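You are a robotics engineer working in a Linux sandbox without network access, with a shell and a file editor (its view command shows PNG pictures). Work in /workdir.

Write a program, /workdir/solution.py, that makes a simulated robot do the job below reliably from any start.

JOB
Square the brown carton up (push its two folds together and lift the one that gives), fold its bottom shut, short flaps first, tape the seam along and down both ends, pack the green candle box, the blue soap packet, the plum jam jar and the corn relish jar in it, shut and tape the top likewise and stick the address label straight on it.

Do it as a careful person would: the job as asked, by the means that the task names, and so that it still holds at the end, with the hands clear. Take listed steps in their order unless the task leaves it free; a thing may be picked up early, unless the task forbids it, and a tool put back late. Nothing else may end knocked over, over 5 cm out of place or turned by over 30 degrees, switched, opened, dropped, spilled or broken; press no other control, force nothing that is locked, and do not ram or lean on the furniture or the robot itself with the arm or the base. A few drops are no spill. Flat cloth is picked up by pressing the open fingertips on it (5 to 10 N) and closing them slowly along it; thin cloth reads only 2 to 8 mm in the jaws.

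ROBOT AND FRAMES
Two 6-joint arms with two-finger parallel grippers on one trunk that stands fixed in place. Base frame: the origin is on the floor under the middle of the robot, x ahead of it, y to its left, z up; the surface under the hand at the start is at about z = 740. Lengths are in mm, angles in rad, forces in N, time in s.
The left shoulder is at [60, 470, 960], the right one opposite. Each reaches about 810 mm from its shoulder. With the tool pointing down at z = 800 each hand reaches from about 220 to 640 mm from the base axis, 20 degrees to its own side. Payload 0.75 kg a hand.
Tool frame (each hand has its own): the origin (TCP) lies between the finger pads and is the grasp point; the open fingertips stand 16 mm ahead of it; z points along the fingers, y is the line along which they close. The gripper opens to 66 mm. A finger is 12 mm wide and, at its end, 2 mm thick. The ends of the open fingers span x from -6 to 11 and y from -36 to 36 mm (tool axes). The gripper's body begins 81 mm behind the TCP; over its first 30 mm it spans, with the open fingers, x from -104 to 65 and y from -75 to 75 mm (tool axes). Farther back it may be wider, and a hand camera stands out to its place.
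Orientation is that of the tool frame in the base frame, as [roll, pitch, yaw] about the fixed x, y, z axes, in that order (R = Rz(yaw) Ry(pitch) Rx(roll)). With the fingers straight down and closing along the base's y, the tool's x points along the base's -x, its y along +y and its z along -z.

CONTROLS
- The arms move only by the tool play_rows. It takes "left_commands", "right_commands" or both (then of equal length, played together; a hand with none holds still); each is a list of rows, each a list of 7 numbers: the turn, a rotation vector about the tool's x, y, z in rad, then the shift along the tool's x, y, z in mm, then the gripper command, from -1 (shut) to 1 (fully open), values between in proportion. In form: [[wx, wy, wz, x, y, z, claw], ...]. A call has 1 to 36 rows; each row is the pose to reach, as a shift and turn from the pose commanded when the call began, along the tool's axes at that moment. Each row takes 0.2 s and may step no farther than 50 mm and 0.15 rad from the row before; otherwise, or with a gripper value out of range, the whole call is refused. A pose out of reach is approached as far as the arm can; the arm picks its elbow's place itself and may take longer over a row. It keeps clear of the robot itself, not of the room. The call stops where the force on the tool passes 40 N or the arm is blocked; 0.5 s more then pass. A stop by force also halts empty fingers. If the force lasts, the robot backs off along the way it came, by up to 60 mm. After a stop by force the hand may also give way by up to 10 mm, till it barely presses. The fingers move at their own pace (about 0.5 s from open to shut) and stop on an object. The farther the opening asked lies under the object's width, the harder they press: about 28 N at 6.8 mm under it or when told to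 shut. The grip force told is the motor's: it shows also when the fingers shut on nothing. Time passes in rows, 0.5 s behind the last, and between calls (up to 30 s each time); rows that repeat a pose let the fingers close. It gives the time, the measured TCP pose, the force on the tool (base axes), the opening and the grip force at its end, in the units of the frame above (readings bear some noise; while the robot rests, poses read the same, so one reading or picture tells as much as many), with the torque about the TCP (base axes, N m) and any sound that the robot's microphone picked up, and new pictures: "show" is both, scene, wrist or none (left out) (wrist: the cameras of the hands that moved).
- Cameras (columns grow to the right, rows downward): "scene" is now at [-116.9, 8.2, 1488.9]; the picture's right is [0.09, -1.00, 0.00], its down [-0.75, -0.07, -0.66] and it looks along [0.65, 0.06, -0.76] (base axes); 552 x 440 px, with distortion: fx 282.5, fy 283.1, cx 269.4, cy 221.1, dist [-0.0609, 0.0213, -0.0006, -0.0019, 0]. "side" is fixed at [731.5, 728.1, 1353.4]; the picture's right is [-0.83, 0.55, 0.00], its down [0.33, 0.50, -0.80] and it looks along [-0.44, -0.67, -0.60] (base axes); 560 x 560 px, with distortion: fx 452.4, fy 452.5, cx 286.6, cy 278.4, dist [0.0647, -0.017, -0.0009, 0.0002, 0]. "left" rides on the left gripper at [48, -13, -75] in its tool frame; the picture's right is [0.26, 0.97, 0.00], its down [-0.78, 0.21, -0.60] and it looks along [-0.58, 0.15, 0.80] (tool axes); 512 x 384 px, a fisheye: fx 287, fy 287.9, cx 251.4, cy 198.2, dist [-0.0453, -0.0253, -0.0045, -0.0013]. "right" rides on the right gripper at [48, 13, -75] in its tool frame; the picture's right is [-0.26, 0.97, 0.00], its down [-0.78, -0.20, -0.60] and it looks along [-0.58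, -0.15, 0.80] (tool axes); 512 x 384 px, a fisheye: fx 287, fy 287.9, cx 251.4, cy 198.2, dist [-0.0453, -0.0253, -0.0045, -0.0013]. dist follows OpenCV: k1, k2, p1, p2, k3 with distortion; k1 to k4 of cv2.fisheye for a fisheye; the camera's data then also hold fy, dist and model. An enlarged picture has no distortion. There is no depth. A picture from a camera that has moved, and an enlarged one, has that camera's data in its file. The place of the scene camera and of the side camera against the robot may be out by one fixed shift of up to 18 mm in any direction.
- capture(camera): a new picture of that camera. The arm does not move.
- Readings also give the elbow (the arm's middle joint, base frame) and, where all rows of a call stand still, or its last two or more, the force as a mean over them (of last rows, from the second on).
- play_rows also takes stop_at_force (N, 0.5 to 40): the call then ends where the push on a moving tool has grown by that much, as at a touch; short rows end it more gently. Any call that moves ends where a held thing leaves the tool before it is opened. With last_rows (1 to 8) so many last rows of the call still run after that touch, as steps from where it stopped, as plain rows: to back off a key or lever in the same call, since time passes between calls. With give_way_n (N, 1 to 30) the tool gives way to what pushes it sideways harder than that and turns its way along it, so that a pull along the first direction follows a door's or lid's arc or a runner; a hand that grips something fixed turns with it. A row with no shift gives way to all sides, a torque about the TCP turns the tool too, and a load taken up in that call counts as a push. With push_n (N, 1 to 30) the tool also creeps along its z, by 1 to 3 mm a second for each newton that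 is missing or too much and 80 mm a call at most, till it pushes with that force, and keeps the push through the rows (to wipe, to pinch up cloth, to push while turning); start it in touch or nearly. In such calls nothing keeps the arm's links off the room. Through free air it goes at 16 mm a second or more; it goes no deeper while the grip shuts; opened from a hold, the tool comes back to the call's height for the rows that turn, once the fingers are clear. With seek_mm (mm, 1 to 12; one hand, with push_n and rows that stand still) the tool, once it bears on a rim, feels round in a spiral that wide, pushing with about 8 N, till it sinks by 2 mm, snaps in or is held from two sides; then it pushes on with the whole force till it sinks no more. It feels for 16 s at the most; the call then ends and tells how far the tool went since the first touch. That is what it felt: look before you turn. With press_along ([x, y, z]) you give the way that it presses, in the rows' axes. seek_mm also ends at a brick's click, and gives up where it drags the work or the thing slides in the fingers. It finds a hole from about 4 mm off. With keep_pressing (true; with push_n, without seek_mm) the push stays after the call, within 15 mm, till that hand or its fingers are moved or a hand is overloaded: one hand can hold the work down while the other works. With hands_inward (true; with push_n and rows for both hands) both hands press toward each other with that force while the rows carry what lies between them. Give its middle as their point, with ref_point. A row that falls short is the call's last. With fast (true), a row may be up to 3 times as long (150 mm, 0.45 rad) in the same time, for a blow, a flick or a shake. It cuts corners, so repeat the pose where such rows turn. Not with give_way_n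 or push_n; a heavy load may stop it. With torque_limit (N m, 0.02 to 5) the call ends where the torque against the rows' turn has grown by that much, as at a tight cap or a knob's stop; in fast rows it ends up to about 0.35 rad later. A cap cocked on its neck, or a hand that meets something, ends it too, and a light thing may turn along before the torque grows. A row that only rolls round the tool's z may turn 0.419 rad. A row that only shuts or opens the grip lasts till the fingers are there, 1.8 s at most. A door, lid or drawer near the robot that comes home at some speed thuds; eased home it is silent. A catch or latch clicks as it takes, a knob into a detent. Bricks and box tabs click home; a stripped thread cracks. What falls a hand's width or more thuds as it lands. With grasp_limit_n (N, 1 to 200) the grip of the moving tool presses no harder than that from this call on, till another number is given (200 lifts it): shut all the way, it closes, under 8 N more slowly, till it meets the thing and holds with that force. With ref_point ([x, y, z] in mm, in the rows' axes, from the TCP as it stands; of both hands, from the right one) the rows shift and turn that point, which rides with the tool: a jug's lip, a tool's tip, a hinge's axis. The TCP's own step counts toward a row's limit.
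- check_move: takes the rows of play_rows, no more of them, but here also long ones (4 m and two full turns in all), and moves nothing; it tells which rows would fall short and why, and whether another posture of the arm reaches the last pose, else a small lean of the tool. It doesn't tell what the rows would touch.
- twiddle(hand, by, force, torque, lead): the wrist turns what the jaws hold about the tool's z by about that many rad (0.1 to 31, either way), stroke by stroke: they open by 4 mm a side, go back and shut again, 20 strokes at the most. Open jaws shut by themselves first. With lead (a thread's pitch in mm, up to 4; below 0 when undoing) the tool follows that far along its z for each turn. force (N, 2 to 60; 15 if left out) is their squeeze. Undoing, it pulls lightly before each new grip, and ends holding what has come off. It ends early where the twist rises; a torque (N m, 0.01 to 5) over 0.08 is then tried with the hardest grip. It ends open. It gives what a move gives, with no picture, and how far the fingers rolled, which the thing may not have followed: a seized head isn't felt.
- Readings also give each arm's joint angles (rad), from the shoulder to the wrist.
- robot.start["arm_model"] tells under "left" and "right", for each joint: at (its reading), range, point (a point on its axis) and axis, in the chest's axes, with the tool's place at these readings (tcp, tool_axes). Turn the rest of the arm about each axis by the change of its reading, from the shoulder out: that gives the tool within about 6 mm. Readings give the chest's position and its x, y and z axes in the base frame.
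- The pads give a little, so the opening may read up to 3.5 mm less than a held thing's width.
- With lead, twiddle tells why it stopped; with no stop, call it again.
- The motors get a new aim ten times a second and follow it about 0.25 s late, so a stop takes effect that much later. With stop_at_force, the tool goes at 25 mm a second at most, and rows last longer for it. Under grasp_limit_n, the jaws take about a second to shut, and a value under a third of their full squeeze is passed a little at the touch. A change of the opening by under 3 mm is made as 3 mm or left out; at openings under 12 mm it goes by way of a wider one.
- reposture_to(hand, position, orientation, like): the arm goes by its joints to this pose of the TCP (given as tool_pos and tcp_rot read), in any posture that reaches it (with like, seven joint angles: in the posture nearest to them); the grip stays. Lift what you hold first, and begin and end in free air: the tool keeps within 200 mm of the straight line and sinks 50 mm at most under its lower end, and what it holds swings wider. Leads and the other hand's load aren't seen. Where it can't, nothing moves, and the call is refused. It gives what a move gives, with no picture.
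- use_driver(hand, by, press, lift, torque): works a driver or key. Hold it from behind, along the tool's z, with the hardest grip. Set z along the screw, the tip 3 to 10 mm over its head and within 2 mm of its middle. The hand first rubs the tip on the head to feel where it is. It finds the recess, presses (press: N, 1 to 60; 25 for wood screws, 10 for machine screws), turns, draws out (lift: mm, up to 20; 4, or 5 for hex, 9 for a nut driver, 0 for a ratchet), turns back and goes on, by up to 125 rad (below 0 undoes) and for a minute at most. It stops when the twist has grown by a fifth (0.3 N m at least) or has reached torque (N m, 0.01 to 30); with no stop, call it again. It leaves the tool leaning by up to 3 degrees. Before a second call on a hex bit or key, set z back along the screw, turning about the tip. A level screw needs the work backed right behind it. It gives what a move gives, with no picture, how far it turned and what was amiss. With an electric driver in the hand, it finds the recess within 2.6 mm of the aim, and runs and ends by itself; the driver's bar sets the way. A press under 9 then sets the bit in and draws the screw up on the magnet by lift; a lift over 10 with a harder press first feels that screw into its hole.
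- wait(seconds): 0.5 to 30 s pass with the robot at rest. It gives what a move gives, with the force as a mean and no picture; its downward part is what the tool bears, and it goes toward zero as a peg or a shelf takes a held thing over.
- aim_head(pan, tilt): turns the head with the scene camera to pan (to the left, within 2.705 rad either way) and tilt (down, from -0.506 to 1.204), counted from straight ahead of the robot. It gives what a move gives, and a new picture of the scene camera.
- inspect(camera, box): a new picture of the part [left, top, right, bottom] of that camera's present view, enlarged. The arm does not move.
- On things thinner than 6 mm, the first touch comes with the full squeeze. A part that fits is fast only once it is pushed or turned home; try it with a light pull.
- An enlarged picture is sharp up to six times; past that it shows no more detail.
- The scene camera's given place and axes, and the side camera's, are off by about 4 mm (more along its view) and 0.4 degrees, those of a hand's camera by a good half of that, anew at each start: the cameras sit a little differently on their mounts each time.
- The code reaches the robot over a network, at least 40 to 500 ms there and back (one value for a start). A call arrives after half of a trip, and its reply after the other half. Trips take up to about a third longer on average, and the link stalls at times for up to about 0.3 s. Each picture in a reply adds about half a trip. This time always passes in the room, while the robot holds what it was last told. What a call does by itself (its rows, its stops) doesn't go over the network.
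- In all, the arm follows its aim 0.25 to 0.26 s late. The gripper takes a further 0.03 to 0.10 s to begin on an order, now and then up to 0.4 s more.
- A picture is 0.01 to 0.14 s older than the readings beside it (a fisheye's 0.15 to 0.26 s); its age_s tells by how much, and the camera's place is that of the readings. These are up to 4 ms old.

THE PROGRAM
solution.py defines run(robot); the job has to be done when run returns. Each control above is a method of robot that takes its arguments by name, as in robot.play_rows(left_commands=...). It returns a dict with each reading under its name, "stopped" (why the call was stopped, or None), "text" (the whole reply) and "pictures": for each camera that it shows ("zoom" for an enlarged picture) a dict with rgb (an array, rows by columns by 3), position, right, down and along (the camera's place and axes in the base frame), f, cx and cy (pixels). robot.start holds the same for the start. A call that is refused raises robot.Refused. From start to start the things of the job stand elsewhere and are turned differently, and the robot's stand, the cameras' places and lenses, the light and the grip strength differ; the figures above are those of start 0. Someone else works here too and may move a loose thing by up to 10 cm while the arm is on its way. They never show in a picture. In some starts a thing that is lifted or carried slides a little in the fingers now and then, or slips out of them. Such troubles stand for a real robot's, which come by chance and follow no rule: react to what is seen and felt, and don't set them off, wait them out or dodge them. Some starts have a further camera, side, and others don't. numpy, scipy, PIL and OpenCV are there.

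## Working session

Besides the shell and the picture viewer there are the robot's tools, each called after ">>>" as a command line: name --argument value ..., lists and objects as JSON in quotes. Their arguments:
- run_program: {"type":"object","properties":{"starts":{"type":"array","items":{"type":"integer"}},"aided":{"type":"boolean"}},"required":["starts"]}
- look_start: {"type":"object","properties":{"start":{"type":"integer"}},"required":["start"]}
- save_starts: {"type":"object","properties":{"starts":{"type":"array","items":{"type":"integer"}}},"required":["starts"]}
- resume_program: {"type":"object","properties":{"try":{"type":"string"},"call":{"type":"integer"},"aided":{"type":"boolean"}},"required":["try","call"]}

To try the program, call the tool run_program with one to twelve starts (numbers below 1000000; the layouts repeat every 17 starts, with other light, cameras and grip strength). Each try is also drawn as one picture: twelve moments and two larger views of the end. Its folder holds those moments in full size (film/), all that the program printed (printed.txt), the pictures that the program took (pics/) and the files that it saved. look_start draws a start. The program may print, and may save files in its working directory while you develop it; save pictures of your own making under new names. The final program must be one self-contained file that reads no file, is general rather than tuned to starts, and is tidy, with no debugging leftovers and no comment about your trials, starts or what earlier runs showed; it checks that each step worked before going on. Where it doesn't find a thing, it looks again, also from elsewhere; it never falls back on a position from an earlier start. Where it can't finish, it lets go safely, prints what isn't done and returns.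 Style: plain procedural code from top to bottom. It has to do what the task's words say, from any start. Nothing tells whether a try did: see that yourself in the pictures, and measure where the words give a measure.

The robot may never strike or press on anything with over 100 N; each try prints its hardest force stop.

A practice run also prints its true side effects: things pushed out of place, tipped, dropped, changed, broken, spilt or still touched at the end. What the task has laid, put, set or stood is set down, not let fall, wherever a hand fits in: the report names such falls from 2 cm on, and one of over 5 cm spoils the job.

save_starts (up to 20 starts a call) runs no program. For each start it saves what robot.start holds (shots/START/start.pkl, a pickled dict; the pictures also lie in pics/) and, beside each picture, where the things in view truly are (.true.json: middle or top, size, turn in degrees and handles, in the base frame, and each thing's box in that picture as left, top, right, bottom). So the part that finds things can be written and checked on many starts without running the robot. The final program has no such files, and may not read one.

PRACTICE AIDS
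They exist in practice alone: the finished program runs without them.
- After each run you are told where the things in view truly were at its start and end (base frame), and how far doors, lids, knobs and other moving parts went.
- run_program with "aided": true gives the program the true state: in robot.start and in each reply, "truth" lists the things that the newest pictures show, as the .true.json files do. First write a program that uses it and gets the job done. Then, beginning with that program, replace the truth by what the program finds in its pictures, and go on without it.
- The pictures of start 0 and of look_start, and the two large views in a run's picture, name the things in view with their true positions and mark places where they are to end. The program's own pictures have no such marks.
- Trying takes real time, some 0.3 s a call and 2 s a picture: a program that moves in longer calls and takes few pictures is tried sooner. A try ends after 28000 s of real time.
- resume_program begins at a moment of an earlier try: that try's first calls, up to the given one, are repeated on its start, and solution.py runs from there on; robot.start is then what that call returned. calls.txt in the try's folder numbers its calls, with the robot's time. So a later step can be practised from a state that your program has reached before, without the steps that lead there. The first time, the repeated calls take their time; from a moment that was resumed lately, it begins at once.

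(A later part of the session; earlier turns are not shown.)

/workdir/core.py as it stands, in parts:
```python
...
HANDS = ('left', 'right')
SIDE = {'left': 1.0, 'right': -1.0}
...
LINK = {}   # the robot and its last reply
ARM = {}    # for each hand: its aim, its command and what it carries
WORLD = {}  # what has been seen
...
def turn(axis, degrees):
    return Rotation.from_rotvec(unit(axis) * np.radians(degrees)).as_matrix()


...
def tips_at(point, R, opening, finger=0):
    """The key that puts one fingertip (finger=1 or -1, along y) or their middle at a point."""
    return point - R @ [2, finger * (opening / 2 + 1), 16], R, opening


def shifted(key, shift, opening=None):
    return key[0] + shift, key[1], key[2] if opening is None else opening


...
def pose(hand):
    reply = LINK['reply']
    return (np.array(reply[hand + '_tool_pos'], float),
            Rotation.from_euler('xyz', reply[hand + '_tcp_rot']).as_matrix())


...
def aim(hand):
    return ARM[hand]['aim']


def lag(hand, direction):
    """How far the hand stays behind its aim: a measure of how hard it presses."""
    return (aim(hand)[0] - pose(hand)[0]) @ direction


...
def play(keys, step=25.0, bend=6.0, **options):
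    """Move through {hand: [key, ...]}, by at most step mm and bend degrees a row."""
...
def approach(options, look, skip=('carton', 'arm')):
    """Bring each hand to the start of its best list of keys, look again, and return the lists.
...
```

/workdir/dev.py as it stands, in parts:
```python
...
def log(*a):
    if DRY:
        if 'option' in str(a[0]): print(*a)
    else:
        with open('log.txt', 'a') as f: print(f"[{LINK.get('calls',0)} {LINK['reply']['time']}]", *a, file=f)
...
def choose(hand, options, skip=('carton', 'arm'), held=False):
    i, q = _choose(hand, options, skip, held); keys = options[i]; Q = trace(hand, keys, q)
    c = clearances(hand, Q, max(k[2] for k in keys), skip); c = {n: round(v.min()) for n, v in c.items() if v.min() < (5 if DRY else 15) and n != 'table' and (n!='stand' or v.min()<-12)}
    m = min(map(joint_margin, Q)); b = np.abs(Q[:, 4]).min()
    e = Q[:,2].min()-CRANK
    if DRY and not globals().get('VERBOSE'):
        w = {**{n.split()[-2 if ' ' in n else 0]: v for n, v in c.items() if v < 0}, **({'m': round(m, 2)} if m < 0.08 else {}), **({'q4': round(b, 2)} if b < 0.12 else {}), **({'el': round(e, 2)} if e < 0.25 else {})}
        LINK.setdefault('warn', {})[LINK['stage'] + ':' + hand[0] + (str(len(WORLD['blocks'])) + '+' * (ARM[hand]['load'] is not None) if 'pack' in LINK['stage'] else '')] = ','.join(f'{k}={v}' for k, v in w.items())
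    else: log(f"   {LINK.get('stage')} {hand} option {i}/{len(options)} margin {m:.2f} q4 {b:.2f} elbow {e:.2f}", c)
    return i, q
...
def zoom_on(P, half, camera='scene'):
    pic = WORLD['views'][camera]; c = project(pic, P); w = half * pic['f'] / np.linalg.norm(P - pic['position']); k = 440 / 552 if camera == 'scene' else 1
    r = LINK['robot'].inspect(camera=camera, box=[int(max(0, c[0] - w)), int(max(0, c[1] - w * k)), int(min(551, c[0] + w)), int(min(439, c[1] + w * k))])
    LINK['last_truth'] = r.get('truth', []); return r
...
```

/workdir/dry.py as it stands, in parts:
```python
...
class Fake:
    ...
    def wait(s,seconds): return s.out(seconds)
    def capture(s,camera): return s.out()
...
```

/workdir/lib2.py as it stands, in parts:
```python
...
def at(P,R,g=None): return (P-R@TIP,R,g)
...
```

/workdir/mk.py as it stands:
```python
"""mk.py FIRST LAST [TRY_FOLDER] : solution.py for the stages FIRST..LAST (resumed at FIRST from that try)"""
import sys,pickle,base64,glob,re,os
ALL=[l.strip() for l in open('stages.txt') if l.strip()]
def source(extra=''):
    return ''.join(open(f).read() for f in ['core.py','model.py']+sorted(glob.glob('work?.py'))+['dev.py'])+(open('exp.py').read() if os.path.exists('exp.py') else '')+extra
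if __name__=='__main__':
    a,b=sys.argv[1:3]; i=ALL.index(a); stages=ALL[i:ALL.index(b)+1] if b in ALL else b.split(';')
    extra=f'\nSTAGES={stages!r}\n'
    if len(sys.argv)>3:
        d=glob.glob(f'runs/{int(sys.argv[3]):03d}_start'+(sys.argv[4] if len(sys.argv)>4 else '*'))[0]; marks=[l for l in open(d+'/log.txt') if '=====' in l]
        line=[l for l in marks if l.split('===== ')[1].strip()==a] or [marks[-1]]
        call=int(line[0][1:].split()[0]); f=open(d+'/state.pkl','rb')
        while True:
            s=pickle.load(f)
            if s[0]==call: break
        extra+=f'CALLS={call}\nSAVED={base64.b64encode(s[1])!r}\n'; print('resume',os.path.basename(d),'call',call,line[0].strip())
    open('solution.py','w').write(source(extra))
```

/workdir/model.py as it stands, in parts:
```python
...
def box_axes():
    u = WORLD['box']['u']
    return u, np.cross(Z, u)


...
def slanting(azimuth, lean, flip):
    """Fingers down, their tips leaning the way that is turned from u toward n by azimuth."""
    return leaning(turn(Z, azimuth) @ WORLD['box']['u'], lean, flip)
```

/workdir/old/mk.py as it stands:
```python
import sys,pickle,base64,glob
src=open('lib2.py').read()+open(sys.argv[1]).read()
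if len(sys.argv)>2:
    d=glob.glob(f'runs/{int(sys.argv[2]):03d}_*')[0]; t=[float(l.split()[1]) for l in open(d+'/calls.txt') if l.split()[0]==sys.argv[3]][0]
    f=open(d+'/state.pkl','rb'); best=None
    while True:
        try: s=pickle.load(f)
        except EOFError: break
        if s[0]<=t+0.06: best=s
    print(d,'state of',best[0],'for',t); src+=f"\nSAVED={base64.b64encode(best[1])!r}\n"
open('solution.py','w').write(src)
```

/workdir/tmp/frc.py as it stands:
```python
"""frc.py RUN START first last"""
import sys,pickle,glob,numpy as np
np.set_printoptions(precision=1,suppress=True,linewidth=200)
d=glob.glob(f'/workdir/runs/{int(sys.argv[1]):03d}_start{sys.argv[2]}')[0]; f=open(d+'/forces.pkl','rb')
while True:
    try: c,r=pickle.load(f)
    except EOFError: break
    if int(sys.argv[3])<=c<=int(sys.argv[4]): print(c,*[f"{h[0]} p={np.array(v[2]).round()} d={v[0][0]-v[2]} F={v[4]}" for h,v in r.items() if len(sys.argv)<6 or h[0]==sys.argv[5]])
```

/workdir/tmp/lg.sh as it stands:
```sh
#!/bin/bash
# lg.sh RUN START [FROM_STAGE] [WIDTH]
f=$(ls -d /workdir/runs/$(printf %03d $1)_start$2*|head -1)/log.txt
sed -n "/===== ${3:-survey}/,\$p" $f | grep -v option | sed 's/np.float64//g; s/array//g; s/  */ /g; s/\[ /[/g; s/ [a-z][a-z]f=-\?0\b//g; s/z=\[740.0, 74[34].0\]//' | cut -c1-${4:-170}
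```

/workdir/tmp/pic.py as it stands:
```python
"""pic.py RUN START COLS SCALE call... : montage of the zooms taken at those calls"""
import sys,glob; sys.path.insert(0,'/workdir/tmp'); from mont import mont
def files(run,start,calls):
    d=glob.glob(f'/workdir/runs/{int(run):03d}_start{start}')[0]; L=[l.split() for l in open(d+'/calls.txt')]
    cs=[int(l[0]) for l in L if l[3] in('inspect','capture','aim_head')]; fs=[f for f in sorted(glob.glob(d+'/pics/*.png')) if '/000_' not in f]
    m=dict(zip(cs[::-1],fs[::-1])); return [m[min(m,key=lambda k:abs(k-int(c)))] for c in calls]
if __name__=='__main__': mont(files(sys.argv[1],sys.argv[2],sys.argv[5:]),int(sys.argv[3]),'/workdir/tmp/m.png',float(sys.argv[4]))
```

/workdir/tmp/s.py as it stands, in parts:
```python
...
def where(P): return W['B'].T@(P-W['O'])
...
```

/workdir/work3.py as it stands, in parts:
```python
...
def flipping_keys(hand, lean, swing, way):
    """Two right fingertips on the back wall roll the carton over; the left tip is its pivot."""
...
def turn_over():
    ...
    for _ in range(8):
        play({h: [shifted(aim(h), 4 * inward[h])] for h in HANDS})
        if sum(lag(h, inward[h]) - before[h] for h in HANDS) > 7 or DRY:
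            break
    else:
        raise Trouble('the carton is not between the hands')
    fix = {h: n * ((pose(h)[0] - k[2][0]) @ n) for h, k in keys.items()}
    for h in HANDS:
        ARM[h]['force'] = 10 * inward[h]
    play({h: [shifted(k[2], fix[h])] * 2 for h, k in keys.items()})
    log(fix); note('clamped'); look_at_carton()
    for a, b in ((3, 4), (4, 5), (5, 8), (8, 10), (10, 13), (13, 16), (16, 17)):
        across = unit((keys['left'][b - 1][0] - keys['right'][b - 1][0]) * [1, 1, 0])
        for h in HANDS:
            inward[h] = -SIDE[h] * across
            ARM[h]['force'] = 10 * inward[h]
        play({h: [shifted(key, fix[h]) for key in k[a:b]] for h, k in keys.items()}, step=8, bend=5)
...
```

```bash
cd /workdir && python3 tmp/frc.py 70 5 94 103 r; python3 tmp/frc.py 70 7 96 106 r; ls old | head -80; ls runs | grep -E "^03[0-3]"; cat runs/032_start3/printed.txt | cut -c1-220 | head -40
```

```text
94 r p=[174.  10. 924.] d=[-0.2  4.1 21.8] F=[0.1, -1.7, -3.2]
95 r p=[224.  32. 914.] d=[-0.9  3.9  4.1] F=[0.6, -5.0, 2.6]
96 r p=[225.  33. 925.] d=[-2.2  2.4 24.3] F=[2.8, 3.3, -4.0]
97 r p=[225.  34. 928.] d=[-1.4  2.3 21.6] F=[0.1, 1.2, -2.0]
98 r p=[225.  33. 928.] d=[-1.4  2.4 21.5] F=[0.6, 0.5, -1.6]
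99 r p=[ 416. -100. 1027.] d=[-1.5 -2.1 17.6] F=[5.2, 4.2, 0.7]
100 r p=[417. -99. 991.] d=[ 0.3 -0.7 -2.3] F=[1.5, 0.5, 1.3]
101 r p=[417. -99. 991.] d=[ 0.2 -0.8 -2.2] F=[-1.0, 0.1, 0.1]
102 r p=[ 407. -130. 1040.] d=[ 2.  -1.8 16.8] F=[-0.4, 0.1, -3.5]
96 r p=[250. -29. 920.] d=[-0.3 -0.2 -7. ] F=[-0.5, -1.9, 1.2]
97 r p=[251. -28. 922.] d=[ 0.8 -1.9 -6.2] F=[-0.4, -2.5, 1.9]
98 r p=[297.   4. 917.] d=[-1.   1.1 -6.4] F=[-1.2, -2.7, 1.0]
99 r p=[295.   3. 918.] d=[ 0.9  1.7 22.8] F=[1.4, 2.9, -9.7]
100 r p=[296.   4. 927.] d=[ 0.5  1.  14.1] F=[0.9, 0.4, -3.2]
101 r p=[296.   4. 927.] d=[ 0.4  1.1 13.9] F=[0.3, -0.4, -3.1]
102 r p=[ 416. -104. 1022.] d=[-1.  -0.2 11.9] F=[4.4, 3.6, -0.4]
103 r p=[ 416. -104.  986.] d=[ 0.5  0.5 -7.1] F=[0.0, 0.5, -0.1]
104 r p=[ 416. -103.  984.] d=[ 0.7 -0.3 -5.8] F=[0.0, 0.8, 1.1]
105 r p=[ 399. -137. 1028.] d=[-0.5 -2.4  6.3] F=[4.6, 3.3, -0.6]
dry.py
e1.py
e10.py
e11.py
e12.py
e13.py
e2.py
e3.py
e4.py
e5.py
e6.py
e7.py
e8.py
e9.py
g0.py
g1.py
g2.py
g3.py
g4.py
g5.py
job.py
kin.py
lib0.py
lib1.py
lib2.py
mk.py
030_start3
031_start3
032_start3
033_start3
 TRUTH c=[419.0, -149.0, 742.0] yaw=-88.0 tilt=0 z=[740.0, 745.0]  bbf=0 btf=0 bw=80 lbf=0 ltf=0 lw=100 rbf=-0 rtf=-0 rw=100
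beside l t=86.8 p=[384.7   9.7 806.7] e=[-0.7 -0.6 -1.5] ae=0.5 F=[ 4.  -2.6 -4.1] gap=0.0/17.9
beside r t=86.8 p=[ 407.  -261.4  908.6] e=[ 1.9  4.6 10. ] ae=1.2 F=[ 1.8 -0.5 14.2] gap=48.8/6.8
 TRUTH c=[418.0, -150.0, 742.0] yaw=-88.0 tilt=0 z=[740.0, 743.0]  bbf=0 btf=0 bw=86 lbf=0 ltf=0 lw=94 rbf=-0 rtf=-0 rw=94
clamp l t=93.5 p=[388.1 -18.1 803.1] e=[ 1.7  0.6 -5.1] ae=0.9 F=[-3.   6.4  1.5] gap=0.0/17.8
clamp r t=93.5 p=[ 399.  -282.   858.2] e=[1.3 1.8 1.4] ae=0.9 F=[-3.9 -3.3  6.6] gap=0.0/19.2
 TRUTH c=[418.0, -176.0, 742.0] yaw=-87.0 tilt=0 z=[740.0, 743.0]  bbf=0 bw=72 fbf=0 lbf=0 ltf=0 lw=108 rbf=-0 rtf=-0 rw=108
lifted l t=97.2 p=[362.9  75.1 918.8] e=[ 0.2  1.1 -6.8] ae=0.9 F=[ 2.7  0.8 -5.2] gap=0.0/18.2
lifted r t=97.2 p=[ 399.  -194.   971.4] e=[-0.3  0.   0.8] ae=0.3 F=[-0.3 -4.6 -3.3] gap=0.0/18.4
 TRUTH c=[315.0, -94.0, 861.0] yaw=-90.0 tilt=53 z=[808.0, 913.0]  bbf=0 bw=75 fbf=0 lbf=-0 ltf=-0 lw=105 rbf=-0 rtf=-0 rw=105
rolled l t=100.3 p=[376.8  75.  969.3] e=[ 1.8  1.  -3.7] ae=0.4 F=[-1.7  4.4 -4. ] gap=0.0/18.7
rolled r t=100.3 p=[ 436.1 -195.2  972.3] e=[ 1.1 -1.2 -0.7] ae=0.4 F=[-3.7 -4.4  0.1] gap=0.0/18.8
 TRUTH c=[314.0, -90.0, 910.0] yaw=-87.0 tilt=77 z=[857.0, 964.0]  bbf=0 bw=74 fbf=0 lbf=-0 ltf=-0 lw=106 rbf=-0 rtf=-0 rw=106
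down l t=104.8 p=[355.9 113.4 903.1] e=[ 0.9 -0.6  2.1] ae=0.3 F=[-4.4  5.9  4.6] gap=0.0/18.6
down r t=104.8 p=[ 417.8 -156.9  903.2] e=[ 2.8 -2.9  2.2] ae=0.6 F=[-2.  -6.9  5. ] gap=0.0/18.9
 TRUTH c=[281.0, -53.0, 876.0] yaw=-87.0 tilt=90 z=[826.0, 927.0]  bbf=0 bw=76 fbf=0 lbf=-0 ltf=-0 lw=104 rbf=-0 rtf=-0 rw=104
 TRUTH c=[280.0, -57.0, 917.0] yaw=-86.0 tilt=85 z=[864.0, 970.0]  bbf=0 btf=1 bw=73 lbf=-0 ltf=0 lw=107 rbf=-0 rtf=-0 rw=107
fold 45 l t=110.1 p=[352.2  98.9 930.9] e=[ 0.2 -0.1 -2.6] ae=0.5 F=[-1.1  3.5 -3.2] gap=56.6/0.1
fold 45 r t=110.1 p=[ 413.3 -139.3  934.3] e=[ 1.3 -0.3  0.8] ae=0.7 F=[ 0.2 -2.7 -2.2] gap=57.3/0.6
 TRUTH c=[307.0, -75.0, 861.0] yaw=-104.0 tilt=52 z=[805.0, 918.0]  bbf=0 btf=1 bw=50 lbf=-0 ltf=0 lw=130 rbf=-0 rtf=-0 rw=130
fold 90 l t=112.8 p=[355.1  86.4 930. ] e=[3.1 1.  4.3] ae=1.1 F=[-4.1  8.2  3.7] gap=45.2/0.0
fold 90 r t=112.8 p=[ 413.4 -128.4  923.4] e=[ 1.4 -3.  -2.3] ae=1.0 F=[-1.8 -5.5 -0.9] gap=45.6/0.1
 TRUTH c=[224.0, -40.0, 876.0] yaw=-114.0 tilt=90 z=[826.0, 927.0]  bbf=8 btf=1 bw=78 fbf=0 lbf=0 ltf=-0 lw=102 rbf=-0 rw=102
fold 135 l t=115.6 p=[398.1 111.7 951.1] e=[46.1 33.1 39.5] ae=8.5 F=[ 1.5 29.8 23.8] gap=31.2/0.0
fold 135 r t=115.6 p=[ 432.2 -136.7  927.3] e=[ 20.2 -18.1  15.7] ae=1.9 F=[  4.6 -18.9  10.8] gap=30.8/0.0
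 TRUTH c=[250.0, -62.0, 875.0] yaw=-129.0 tilt=90 z=[825.0, 926.0]  bbf=10 btf=0 bw=45 fbf=0 lbf=-5 ltf=-0 lw=135 rbf=-0 rw=135
!! 116.7 ['stopped in row 1 (left hand): the force on the tool passed its limit at 40 N (the readings are from after the stop); the commanded pose is now the measured one']
 TRUTH c=[248.0, -57.0, 876.0] yaw=-128.0 tilt=90 z=[826.0, 927.0]  bbf=7 btf=1 bw=47 fbf=0 lbf=-3 ltf=-0 lw=133 rbf=-0 rw=133
```

```bash
cd /workdir && cat > exp.py <<'E'

def probe():
    def rolled(keys):
        return [(p, R @ turn(Z, 180), opening) for p, R, opening in keys]
    def options(hand, ways):
        lists = [flipping_keys(hand, *way) for way in ways]
        return lists + [rolled(keys) for keys in lists]
    keys = approach({'left': lambda: options('left', [(lean, swing, 1) for lean in (55, 48) for swing in (0, 15)]),
                     'right': lambda: options('right', [(50, swing, way) for swing in (0, 20, -20) for way in (1, -1)])},
                    look_at_carton)
    n = box_axes()[1]
    inward = {h: -SIDE[h] * n for h in HANDS}
    def show(tag, pic=True):
        if pic: zoom_on(WORLD['blocks']['carton'][0], 200)
        t = WORLD['truth']['brown carton']
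        log(tag, *[f"{h[0]} tip={where(pose(h)[0] + pose(h)[1] @ [2, 0, 16])} F={np.array([*box_axes(), Z]) @ LINK['reply'][h + '_contact_force']}" for h in HANDS], where(np.array(t['centre'])), t['tilt'], t['yaw'])
    play({h: k[1:2] for h, k in keys.items()}, step=15)
    for _ in range(3):
        play({h: [shifted(aim(h), 4 * inward[h])] for h in HANDS}); show('in', False)
    fix = {h: n * ((pose(h)[0] - k[2][0]) @ n) for h, k in keys.items()}
    for force in (10, 16, 22):
        for h in HANDS:
            ARM[h]['force'] = force * inward[h]
        play({h: [shifted(k[2], fix[h])] * 2 for h, k in keys.items()}); show(f'clamp {force}')
        for up in (4, 12, 30):
            play({h: [shifted(k[2], fix[h] + up * Z)] for h, k in keys.items()}, step=4); show(f'up {up}')
        LINK['reply'] = LINK['robot'].wait(seconds=3); show('waited')
        if force == 10: zoom_on(pose('left')[0], 100, 'side'); LINK['robot'].capture(camera='right'); LINK['robot'].capture(camera='left')
        for h in HANDS:
            ARM[h]['force'] = None
        play({h: [shifted(k[2], fix[h] - 3 * inward[h])] for h, k in keys.items()}, step=6)
E
python3 mk.py turn_over 'probe' 70 5
```

```text
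resume 070_start5 call 230 [230 392.6] ===== turn_over
```

>>> resume_program --try "070_start5" --call 230 --aided true

```text
start 5: the program ran to its end; ended at 461 s after 49 calls; force stops 0; side effects: none; picture: runs/072_start5/film.png
truly, at the start (base frame, mm): brown carton middle [315.0, 105.0, 742.0], turned -90.0 degrees; green candle box middle [301.0, 426.0, 760.0], turned 119.0 degrees; brown carton inside top [270.0, 105.0, 828.0], turned -90.0 degrees; blue soap packet middle [302.0, 311.0, 755.0], turned -111.0 degrees; plum jam jar middle [205.0, 405.0, 773.0], turned -90.0 degrees; corn relish jar middle [205.0, 305.0, 773.0], turned -90.0 degrees; address label middle [395.0, -300.0, 815.0], turned -90.0 degrees; label feeder middle [421.0, -300.0, 777.0], turned -90.0 degrees; red tape gun middle [450.0, 406.0, 769.0], turned -82.0 degrees
truly, at the end (base frame, mm): brown carton middle [341.0, 91.0, 876.0], turned -157.0 degrees; green candle box middle [301.0, 426.0, 760.0], turned 119.0 degrees; brown carton inside top [375.0, 11.0, 921.0], turned -157.0 degrees; blue soap packet middle [302.0, 311.0, 755.0], turned -111.0 degrees; plum jam jar middle [205.0, 405.0, 773.0], turned -90.0 degrees; corn relish jar middle [205.0, 305.0, 773.0], turned -90.0 degrees; address label middle [395.0, -300.0, 815.0], turned -90.0 degrees; brown carton back wall middle [403.0, -71.0, 876.0], turned to 92.3 degrees (shut 90.0, open 0.0); brown carton front bottom flap middle [358.0, 51.0, 927.0], turned to 90.2 degrees (shut 90.0, open 0.0); brown carton back top flap middle [403.0, -71.0, 783.0], turned to 0.0 degrees (shut 90.0, open 0.0); brown carton front top flap middle [341.0, 90.0, 783.0], turned to 0.8 degrees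 (shut 90.0, open 0.0); brown carton back bottom flap middle [386.0, -31.0, 927.0], turned to 89.8 degrees (shut 90.0, open 0.0); brown carton left bottom flap middle [444.0, 42.0, 921.0], turned to 92.8 degrees (shut 90.0, open 0.0); brown carton right bottom flap middle [300.0, -22.0, 922.0], turned to 91.2 degrees (shut 90.0, open 0.0); brown carton left wall middle [484.0, 58.0, 876.0], turned to 87.7 degrees (shut 90.0, open 0.0); brown carton right wall middle [260.0, -38.0, 876.0], turned to 87.7 degrees (shut 90.0, open 0.0)
truly, parts that move: brown carton right wall turns from 90 (shut) to 0 (open) degrees: 87.7 at the start, 87.7 to 87.7 on the way, 87.7 at the end; brown carton right bottom flap turns from 90 (shut) to 0 (open) degrees: 91.2 at the start, 91.2 to 91.2 on the way, 91.2 at the end; brown carton right top flap turns from 90 (shut) to 0 (open) degrees: 0 at the start, 0 to 0 on the way, 0 at the end; brown carton back bottom flap turns from 90 (shut) to 0 (open) degrees: 89.8 at the start, 89.8 to 89.8 on the way, 89.8 at the end; brown carton front bottom flap turns from 90 (shut) to 0 (open) degrees: 90.3 at the start, 90.2 to 90.3 on the way, 90.2 at the end; brown carton back wall turns from 90 (shut) to 0 (open) degrees: 92.3 at the start, 92.3 to 92.3 on the way, 92.3 at the end; brown carton back top flap turns from 90 (shut) to 0 (open) degrees: 0 at the start, -0.1 to 0 on the way, 0 at the end; brown carton left bottom flap turns from 90 (shut) to 0 (open) degrees: 92.8 at the start, 92.8 to 92.8 on the way, 92.8 at the end
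done 460.5
```

```bash
cd /workdir; tmp/lg.sh 72 5 probe 220
```

```text
[230 392.8] ===== probe
[234 412.5] look [372.5 11.8] yaw 27 wall 88 (off [1. 4.] 0 0) tilt=90 z=[826.0, 927.0] bbf=90 bw=92 fbf=90 ftf=1 lbf=93 lw=88 rbf=91 rw=88
[240 419.3] in l tip=[-1.9 94. -73.1] F=[-0.5 4.7 1.5] r tip=[2.7 -92.9 -70.8] F=[-5.8 -1.5 2.2] [4.3 88.9 -51. ] 90 -154.0
[241 420.3] in l tip=[-0.9 92.6 -76. ] F=[0.4 9.7 1.6] r tip=[4. -93.1 -71.4] F=[-5. -4.8 1. ] [8.8 86.7 -51. ] 90 -158.0
[242 421.2] in l tip=[-0.9 91.4 -78.5] F=[-1. 14.1 2.4] r tip=[4.7 -93.9 -72.6] F=[-7.1 -8.4 0.7] [9.2 85.3 -51. ] 90 -158.0
[244 422.4] clamp 10 l tip=[0.5 89.7 -72.3] F=[2.1 5. -3.2] r tip=[-1.7 -94.5 -73. ] F=[6.5 -9.3 -1.8] [7.9 84.9 -51. ] 90 -157.0
[246 423.6] up 4 l tip=[-0.8 89.9 -68.3] F=[0. 8.6 -3.8] r tip=[-1.1 -94.5 -67.6] F=[-1.8 -8.8 -2.7] [7.9 84.9 -51. ] 90 -157.0
[248 425.1] up 12 l tip=[-0.1 89.6 -60.4] F=[1.9 11.2 -4.1] r tip=[0.4 -94.9 -59.1] F=[-0.4 -11.2 -3. ] [7.9 84.9 -51. ] 90 -157.0
[250 427.3] up 30 l tip=[-1.3 90.1 -41.4] F=[-0.4 10.9 -4. ] r tip=[0.4 -94.5 -40.9] F=[-0.9 -10.1 -3.8] [7.9 84.9 -51. ] 90 -157.0
[252 431.3] waited l tip=[-1.2 90.1 -41.3] F=[0.9 10.8 -4.1] r tip=[0.9 -94.4 -38.9] F=[2.1 -10.6 -1.7] [7.9 84.9 -51. ] 90 -157.0
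[258 435.9] clamp 16 l tip=[-0. 91.5 -73.2] F=[1.1 27.4 2.7] r tip=[0.6 -92.9 -72.1] F=[-4.8 -20.6 1.3] [8.3 85.8 -51. ] 90 -157.0
[260 437.3] up 4 l tip=[-1.8 91.2 -72.1] F=[1.2 21.5 -4.4] r tip=[-1.3 -93.2 -69. ] F=[-3. -20.8 -2.7] [7.4 86.2 -51. ] 90 -157.0
[262 438.8] up 12 l tip=[-0.6 90.7 -63.9] F=[1.1 22.6 -5.1] r tip=[-1.3 -93.3 -60. ] F=[-1.6 -20.8 -3.3] [8.3 85.8 -51. ] 90 -157.0
[264 440.9] up 30 l tip=[-1.2 90.9 -44.4] F=[1.9 22.5 -4. ] r tip=[-0.6 -93.2 -41.1] F=[-0.5 -21.1 -2.7] [7.4 86.2 -51. ] 90 -156.0
[266 445.0] waited l tip=[-1.1 90.9 -44.1] F=[2. 21.6 -4.5] r tip=[-0.6 -93.2 -40.6] F=[-0.6 -20.7 -2.7] [7.4 86.2 -51. ] 90 -156.0
[269 448.9] clamp 22 l tip=[-0.1 89.7 -71.4] F=[1.5 31.9 1.7] r tip=[0.5 -94.4 -71.6] F=[-4.8 -25.9 1.7] [7.9 84.9 -51. ] 90 -157.0
[271 450.2] up 4 l tip=[-0.7 89.7 -69. ] F=[1.7 27.3 -4.6] r tip=[-0.2 -94.4 -68.6] F=[-3. -25.6 -2.8] [7.9 84.9 -51. ] 90 -157.0
[273 451.8] up 12 l tip=[-0.7 89.8 -60.7] F=[1.2 26. -5.3] r tip=[-0.4 -94.4 -59.3] F=[-2.9 -24.9 -2.2] [7.9 84.9 -51. ] 90 -157.0
[275 453.9] up 30 l tip=[-2.7 89.6 -42.4] F=[1.7 25.4 -4.3] r tip=[-0.3 -94.3 -40.7] F=[-3. -24.7 -2.5] [7.9 84.9 -51. ] 90 -157.0
[277 457.9] waited l tip=[-2.9 89.6 -42.4] F=[1.5 26.4 -4.6] r tip=[-0.3 -94.3 -40.6] F=[-2.6 -24.4 -3. ] [7.9 84.9 -51. ] 90 -157.0
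[278 460.5] ===== end
[279 460.5] END tilt=90 z=[826.0, 927.0] bbf=90 bw=92 fbf=90 ftf=1 lbf=93 lw=88 rbf=91 rw=88
```

```bash
cd /workdir && python3 tmp/pic.py 72 5 4 0.8 252 253 254 255; grep -n "def finger" -A12 lib2.py; grep -n "clamp" -B14 -A8 runs/032_start3/solution.py | tail -45 | cut -c1-200
```

```text
214:def finger(P,R,w,side): return (P-R@[2,side*(w/2+1),16],R,w/33-1)
215-def vee(T1,T2,x,z):
216-    """Fingertips at T1 and T2, tool x as given, pointing roughly along z; returns the key."""
217-    y=unit(T2-T1); y=y*np.sign(np.cross(x,y)@z); R=axes(np.cross(x,y),y); return ((T1+T2)/2-R@[2,0,16],R,min(1,np.linalg.norm(T2-T1)/33-1))
218-def parts(r): return {n[13:]:np.array(t['centre']) for n,t in truth(r).items() if n.startswith('brown carton')}
219-def look(P,w=150,tag='',cam='side'):
220-    r=zoom(cam,P,w,W.get(cam)); carton_truth(r,tag); W['truth']=list({**{t['name']:t for t in W.get('truth',[])},**truth(r)}.values()); keep(); return r
221-def hand_balls(w):
222-    B=[]
223-    for s in (1,-1):
224-        for x,y,z,r in ((-3,2,13,3),(8,2,13,3),(-5,4,0,6),(9,4,0,6),(-10,7,-20,8),(11,7,-20,8),(-17,13,-42,10),(13,13,-42,10),(0,12,-62,16)): B.append((x,s*(w/2+y),z,r))
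225-        B+=[(x,s*y,-87,14) for x in (-10,10) for y in (12,37,62)]
226-    return np.array(B+[(49,0,-75,16),(-45,0,-110,15),(-76,0,-103,25),(-100,0,-103,25),(0,0,-122,33),(0,0,-160,33),(0,0,-200,33)],float)
299-    def fold(C,yaw,f,out=0):
300-        B=turn(Z,-yaw); k={}
301-        for h in HANDS:
302-            s=SIDE[h]; P=touch(h,C,yaw,90,4-out)
303-            Q=C+B@[-s*E,s*(120-42*sind(f)+2*cosd(f)+out),47+42*cosd(f)+2*sind(f)]
304-            k[h]=vee(P,Q,B@-X,B@(-s*Y-Z))
305-        return k
306-    B=lying(y0); F=C+B@[-20,-119,87]
307-    go('right',*vee(F+B@[0,30,-8],F-Z*45,B@-X,Y),step=8)
308-    D=np.array([380,-20,873.]); k=hold(C,y0,0,-25,20)
309-    play({'left':[(aim('left')[0]+Y*30+Z*10,),(aim('left')[0]+Y*60+Z*150,)]})
310-    travel('left',[k['left']]+[hold(D+Z*50,0,r)['left'] for r in (0,45,90)]+[fold(D,0,f)['left'] for f in (0,45,90,135)]); settle(['left']); show('beside'); look(C,200)
311-    go('left',*hold(C,y0,0,4,20)['left'],step=6)
312-    P=touch('right',C,y0,0); R0=aim('right')[1]; R=B@axes_x(Y*cosd(8)+Z*sind(8),-X); s=-np.sign(R[:,1]@Z)
313:    play({'right':[finger(P,B@axes_x(Y*cosd(t)-Z*sind(t),-X),60,s) for t in (30,15,0,-8)]+[finger(P,R,w,s) for w in (45,30,15,0)]},step=6); show('clamp'); look(C,200)
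314-    H=np.array([400,-60,945.])
315-    both([hold(C+Z*40,y0,10,4,10),hold(H-Z*15,0,35,4)],step=12,ang=0.08); show('lifted'); look(H,200)
316-    both([hold(H,0,r,4) for r in (50,70,90)],step=12); show('rolled'); look(H,200)
317-    both([hold(D+Z*40-X*20,0,90)],step=12); both([hold(D,0,90)],step=5); show('down'); look(D,200)
318-    k=hold(D,0,90); both([{h:finger(touch(h,D,0,90),k[h][1],w,-np.sign(k[h][1][:,1]@Z)) for h in HANDS} for w in (15,30,45,60)],step=6); look(D,200)
319-    last=0
320-    for f in (45,90,135):
321-        both([fold(D,0,g) for g in np.linspace(last,f,5)],step=8); show(f'fold {f}'); look(D,200); last=f
```

View /workdir/tmp/m.png

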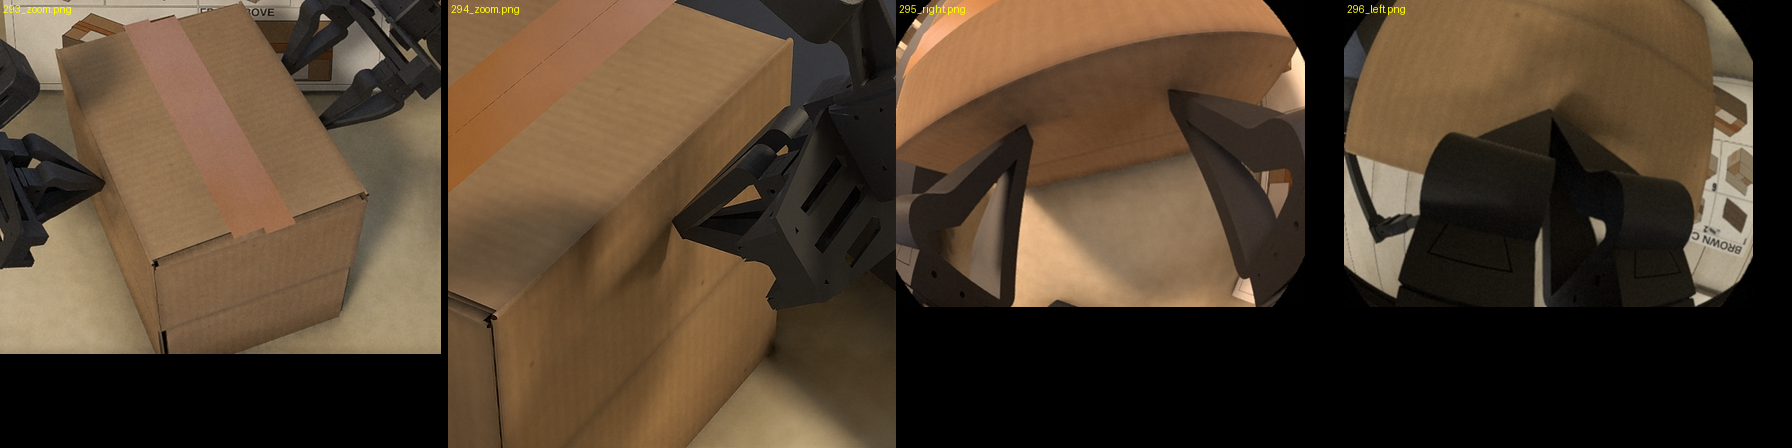

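```bash
cd /workdir && cat > exp.py <<'E'

def probe():
    def show(tag, pic=True):
        if pic: zoom_on(WORLD['blocks']['carton'][0], 200)
        t = WORLD['truth']['brown carton']
        log(tag, *[f"{h[0]} tip={where(pose(h)[0] + pose(h)[1] @ [2, 0, 16])} F={np.array([*box_axes(), Z]) @ LINK['reply'][h + '_contact_force']}" for h in HANDS], where(np.array(t['centre'])), t['tilt'], t['yaw'])
    for lean, rolls, w in ((88, (180,), 0), (88, (180,), 66), (55, (0,), 0), (60, (90, -90), 0), (75, (180,), 0)):
        def options(h):
            out = []
            for r in rolls:
                k = tips_at(at(0, SIDE[h] * 88, -50), slanting(-90 * SIDE[h], lean, 1) @ turn(Z, r), w)
                out.append([shifted(k, SIDE[h] * d * box_axes()[1]) for d in (30, 10, 0)])
            return out
        try: keys = approach({h: lambda h=h: options(h) for h in HANDS}, look_at_carton)
        except Trouble as e:
            log('no', lean, rolls, e); continue
        n = box_axes()[1]; inward = {h: -SIDE[h] * n for h in HANDS}
        play({h: k[1:2] for h, k in keys.items()}, step=15)
        before = {h: lag(h, inward[h]) for h in HANDS}
        for _ in range(8):
            play({h: [shifted(aim(h), 4 * inward[h])] for h in HANDS})
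            if sum(lag(h, inward[h]) - before[h] for h in HANDS) > 7: break
        fix = {h: n * ((pose(h)[0] - k[2][0]) @ n) for h, k in keys.items()}
        for h in HANDS: ARM[h]['force'] = 8 * inward[h]
        play({h: [shifted(k[2], fix[h])] * 2 for h, k in keys.items()}); show(f'clamp {lean} {rolls} {w}', False)
        play({h: [shifted(k[2], fix[h] + 20 * Z)] for h, k in keys.items()}, step=4); show('up')
        play({h: [shifted(k[2], fix[h])] for h, k in keys.items()}, step=5)
        for h in HANDS: ARM[h]['force'] = None
        play({h: [k[0]] for h, k in keys.items()}, step=8)
E
python3 mk.py turn_over 'probe' 70 5
```

```text
resume 070_start5 call 230 [230 392.6] ===== turn_over
```

>>> resume_program --try "070_start5" --call 230 --aided true

```text
start 5: the program ran to its end; ended at 551 s after 88 calls; force stops 0; side effects: none; picture: runs/073_start5/film.png
truly, at the start (base frame, mm): brown carton middle [315.0, 105.0, 742.0], turned -90.0 degrees; green candle box middle [301.0, 426.0, 760.0], turned 119.0 degrees; brown carton inside top [270.0, 105.0, 828.0], turned -90.0 degrees; blue soap packet middle [302.0, 311.0, 755.0], turned -111.0 degrees; plum jam jar middle [205.0, 405.0, 773.0], turned -90.0 degrees; corn relish jar middle [205.0, 305.0, 773.0], turned -90.0 degrees; address label middle [395.0, -300.0, 815.0], turned -90.0 degrees; label feeder middle [421.0, -300.0, 777.0], turned -90.0 degrees; red tape gun middle [450.0, 406.0, 769.0], turned -82.0 degrees
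truly, at the end (base frame, mm): brown carton middle [343.0, 86.0, 876.0], turned -154.0 degrees; green candle box middle [301.0, 426.0, 760.0], turned 119.0 degrees; brown carton inside top [381.0, 8.0, 921.0], turned -154.0 degrees; blue soap packet middle [302.0, 311.0, 755.0], turned -111.0 degrees; plum jam jar middle [205.0, 405.0, 773.0], turned -90.0 degrees; corn relish jar middle [205.0, 305.0, 773.0], turned -90.0 degrees; address label middle [395.0, -300.0, 815.0], turned -90.0 degrees; brown carton back wall middle [414.0, -73.0, 876.0], turned to 92.3 degrees (shut 90.0, open 0.0); brown carton back bottom flap middle [395.0, -34.0, 927.0], turned to 89.8 degrees (shut 90.0, open 0.0); brown carton front bottom flap middle [362.0, 47.0, 927.0], turned to 90.2 degrees (shut 90.0, open 0.0); brown carton back top flap middle [414.0, -72.0, 783.0], turned to 0.6 degrees (shut 90.0, open 0.0); brown carton front top flap middle [343.0, 87.0, 783.0], turned to -0.6 degrees (shut 90.0, open 0.0); brown carton left bottom flap middle [449.0, 43.0, 921.0], turned to 92.6 degrees (shut 90.0, open 0.0); brown carton right bottom flap middle [309.0, -29.0, 922.0], turned to 91.1 degrees (shut 90.0, open 0.0); brown carton left wall middle [488.0, 60.0, 876.0], turned to 87.7 degrees (shut 90.0, open 0.0); brown carton right wall middle [269.0, -47.0, 876.0], turned to 87.7 degrees (shut 90.0, open 0.0)
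truly, parts that move: brown carton right wall turns from 90 (shut) to 0 (open) degrees: 87.7 at the start, 87.7 to 87.7 on the way, 87.7 at the end; brown carton right bottom flap turns from 90 (shut) to 0 (open) degrees: 91.2 at the start, 91.1 to 91.2 on the way, 91.1 at the end; brown carton right top flap turns from 90 (shut) to 0 (open) degrees: 0 at the start, 0 to 0 on the way, 0 at the end; brown carton back bottom flap turns from 90 (shut) to 0 (open) degrees: 89.8 at the start, 89.8 to 89.8 on the way, 89.8 at the end; brown carton front bottom flap turns from 90 (shut) to 0 (open) degrees: 90.3 at the start, 90.2 to 90.3 on the way, 90.2 at the end; brown carton back wall turns from 90 (shut) to 0 (open) degrees: 92.3 at the start, 92.3 to 92.3 on the way, 92.3 at the end; brown carton back top flap turns from 90 (shut) to 0 (open) degrees: 0 at the start, 0 to 0.7 on the way, 0.6 at the end; brown carton left bottom flap turns from 90 (shut) to 0 (open) degrees: 92.8 at the start, 92.6 to 92.8 on the way, 92.6 at the end
done 551.0
```

```bash
cd /workdir; tmp/lg.sh 73 5 probe 220 | grep -v look
```

```text
[230 392.8] ===== probe
[245 429.8] clamp 88 (180,) 0 l tip=[0.2 82.9 -49. ] F=[-0.5 7.9 0.9] r tip=[-1.2 -90.8 -50.3] F=[-2.2 -8.3 -1.5] [3.4 82.7 -51. ] 90 -153.0
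[247 431.6] up l tip=[-0.7 82.1 -31.1] F=[-0.4 5.6 -4.8] r tip=[-2.4 -91.9 -32.5] F=[6.9 -7.4 -5.1] [2.9 81.8 -33. ] 90 -153.0
[262 447.7] clamp 88 (180,) 66 l tip=[-1.1 83.8 -47.6] F=[-0.2 5.7 -1.7] r tip=[-0.1 -91.8 -50.4] F=[-4.3 -6.8 -0.6] [2.5 83.1 -50. ] 90 -153.0
[264 449.4] up l tip=[-0.9 84. -29.6] F=[1. 5.3 -5.5] r tip=[-1. -91.7 -32. ] F=[7.8 -7.8 -5.1] [2. 82.3 -33. ] 90 -154.0
[280 484.4] clamp 55 (0,) 0 l tip=[1.4 90.6 -51.9] F=[0.5 4.9 -2.7] r tip=[-0.7 -93.8 -53.9] F=[4.9 -8.3 -0.4] [3. 84. -51.] 90 -153.0
[282 486.2] up l tip=[1.1 91. -30.4] F=[-0.7 8.9 -3.1] r tip=[0.9 -93. -30. ] F=[-0.9 -7.3 -2.8] [3.4 84.9 -51. ] 90 -153.0
[295 508.9] clamp 60 (90, -90) 0 l tip=[1.3 85.9 -49.8] F=[0.3 4.7 -2.5] r tip=[-0.1 -90.8 -50.6] F=[3.4 -8.9 -1.3] [3. 84. -51.] 90 -153.0
[297 510.7] up l tip=[0.9 86.5 -29.9] F=[-0.1 9. -4.1] r tip=[0. -90.1 -29.3] F=[-1.2 -9.7 -2.2] [3. 84. -51.] 90 -153.0
[313 545.6] clamp 75 (180,) 0 l tip=[-1.1 85.7 -52.3] F=[0.6 1.9 -5.1] r tip=[1.1 -91.4 -48.2] F=[2.6 -5. -2.5] [3.8 83.6 -49. ] 90 -153.0
[315 547.3] up l tip=[0.4 85.8 -35.5] F=[1.4 4.5 -4.9] r tip=[-0.6 -91.3 -30. ] F=[7.6 -6.1 -2.7] [4.7 83.1 -32. ] 90 -154.0
[317 551.0] ===== end
[318 551.0] END tilt=90 z=[826.0, 927.0] bbf=90 btf=1 bw=92 fbf=90 ftf=-1 lbf=93 lw=88 rbf=91 rw=88
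```

```bash
cd /workdir && rm exp.py && python3 - <<'E'
s=open('work3.py').read()
s=s.replace("for lean in (55, 48) for swing in (0, 15)]","for lean in (80, 77) for swing in (0, 6)]")
s=s.replace("[(50, swing, way) for swing in (0, 20, -20) for way in (1, -1)]","[(lean, swing, way) for lean in (79, 76) for swing in (0, 11, -11) for way in (1, -1)]")
s=s.replace("10 * inward[h]","8 * inward[h]")
open('work3.py','w').write(s)
s=open('dev.py').read()
s=s.replace("and n != 'table' and","and (n != 'table' or LINK['stage'] == 'turn_over') and")
open('dev.py','w').write(s)
E
export OMP_NUM_THREADS=1; time python3 dry.py -v | grep -E "turn_over|---|TROUBLE|DRY"
```

```text
--- 0: 195 calls 458.9 s, cpu 6 
   turn_over left option 6/8 margin 0.48 q4 0.87 elbow 2.19 {'stand': -19}
   turn_over right option 7/24 margin 0.11 q4 1.37 elbow 0.94 {}
--- 1: 187 calls 449.5 s, cpu 6 
   turn_over left option 6/8 margin 0.48 q4 0.87 elbow 2.19 {'stand': -19}
   turn_over right option 1/24 margin 0.08 q4 1.41 elbow 0.92 {'feeder': -1}
--- 2: 189 calls 478.5 s, cpu 6 
   turn_over left option 6/8 margin 0.50 q4 0.86 elbow 2.17 {}
   turn_over right option 7/24 margin 0.08 q4 1.38 elbow 0.85 {}
--- 3: 187 calls 469.5 s, cpu 6 
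   turn_over left option 6/8 margin 0.48 q4 0.87 elbow 2.19 {'stand': -19, 'corn relish jar': -6}
   turn_over right option 7/24 margin 0.11 q4 1.37 elbow 0.94 {}
--- 4: 198 calls 475.7 s, cpu 6 
   turn_over left option 6/8 margin 0.48 q4 0.87 elbow 2.19 {'stand': -19}
   turn_over right option 7/24 margin 0.11 q4 1.37 elbow 0.94 {}
--- 5: 197 calls 467.9 s, cpu 6 
   turn_over left option 6/8 margin 0.48 q4 0.87 elbow 2.19 {'stand': -19}
   turn_over right option 7/24 margin 0.11 q4 1.37 elbow 0.94 {}
--- 6: 198 calls 487.9 s, cpu 7 
   turn_over left option 6/8 margin 0.48 q4 0.87 elbow 2.19 {'stand': -19, 'corn relish jar': 1}
   turn_over right option 7/24 margin 0.11 q4 1.37 elbow 0.94 {}
--- 7: 187 calls 457.7 s, cpu 6 
   turn_over left option 6/8 margin 0.48 q4 0.87 elbow 2.19 {'stand': -19}
   turn_over right option 1/24 margin 0.08 q4 1.41 elbow 0.92 {'feeder': 2}
--- 8: 191 calls 480.9 s, cpu 6 
   turn_over left option 6/8 margin 0.51 q4 0.86 elbow 2.14 {}
   turn_over right option 7/24 margin 0.03 q4 1.39 elbow 0.73 {}
--- 9: 186 calls 465.5 s, cpu 6 
   turn_over left option 6/8 margin 0.51 q4 0.86 elbow 2.16 {}
   turn_over right option 7/24 margin 0.06 q4 1.38 elbow 0.80 {}
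--- 10: 189 calls 467.3 s, cpu 6 
   turn_over left option 6/8 margin 0.51 q4 0.86 elbow 2.14 {'corn relish jar': -7}
   turn_over right option 7/24 margin 0.03 q4 1.39 elbow 0.73 {}
--- 11: 201 calls 489.5 s, cpu 6 
   turn_over left option 6/8 margin 0.48 q4 0.87 elbow 2.19 {'stand': -19}
   turn_over right option 7/24 margin 0.11 q4 1.37 elbow 0.94 {}
--- 12: 187 calls 451.7 s, cpu 6 
   turn_over left option 6/8 margin 0.48 q4 0.87 elbow 2.19 {'stand': -19}
   turn_over right option 7/24 margin 0.11 q4 1.37 elbow 0.94 {}
--- 13: 187 calls 455.3 s, cpu 6 
   turn_over left option 6/8 margin 0.51 q4 0.86 elbow 2.15 {}
   turn_over right option 7/24 margin 0.05 q4 1.38 elbow 0.79 {}
--- 14: 199 calls 492.3 s, cpu 7 
   turn_over left option 6/8 margin 0.48 q4 0.87 elbow 2.19 {'stand': -19, 'corn relish jar': 3}
   turn_over right option 7/24 margin 0.11 q4 1.37 elbow 0.94 {}
--- 15: 198 calls 470.3 s, cpu 6 
   turn_over left option 6/8 margin 0.48 q4 0.87 elbow 2.19 {'stand': -19}
   turn_over right option 7/24 margin 0.11 q4 1.37 elbow 0.94 {}
--- 16: 187 calls 451.7 s, cpu 5 
   turn_over left option 6/8 margin 0.48 q4 0.87 elbow 2.19 {'stand': -19}
   turn_over right option 7/24 margin 0.11 q4 1.37 elbow 0.94 {'feeder': -41}
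real	0m53.337s
user	1m38.634s
sys	0m1.699s
```

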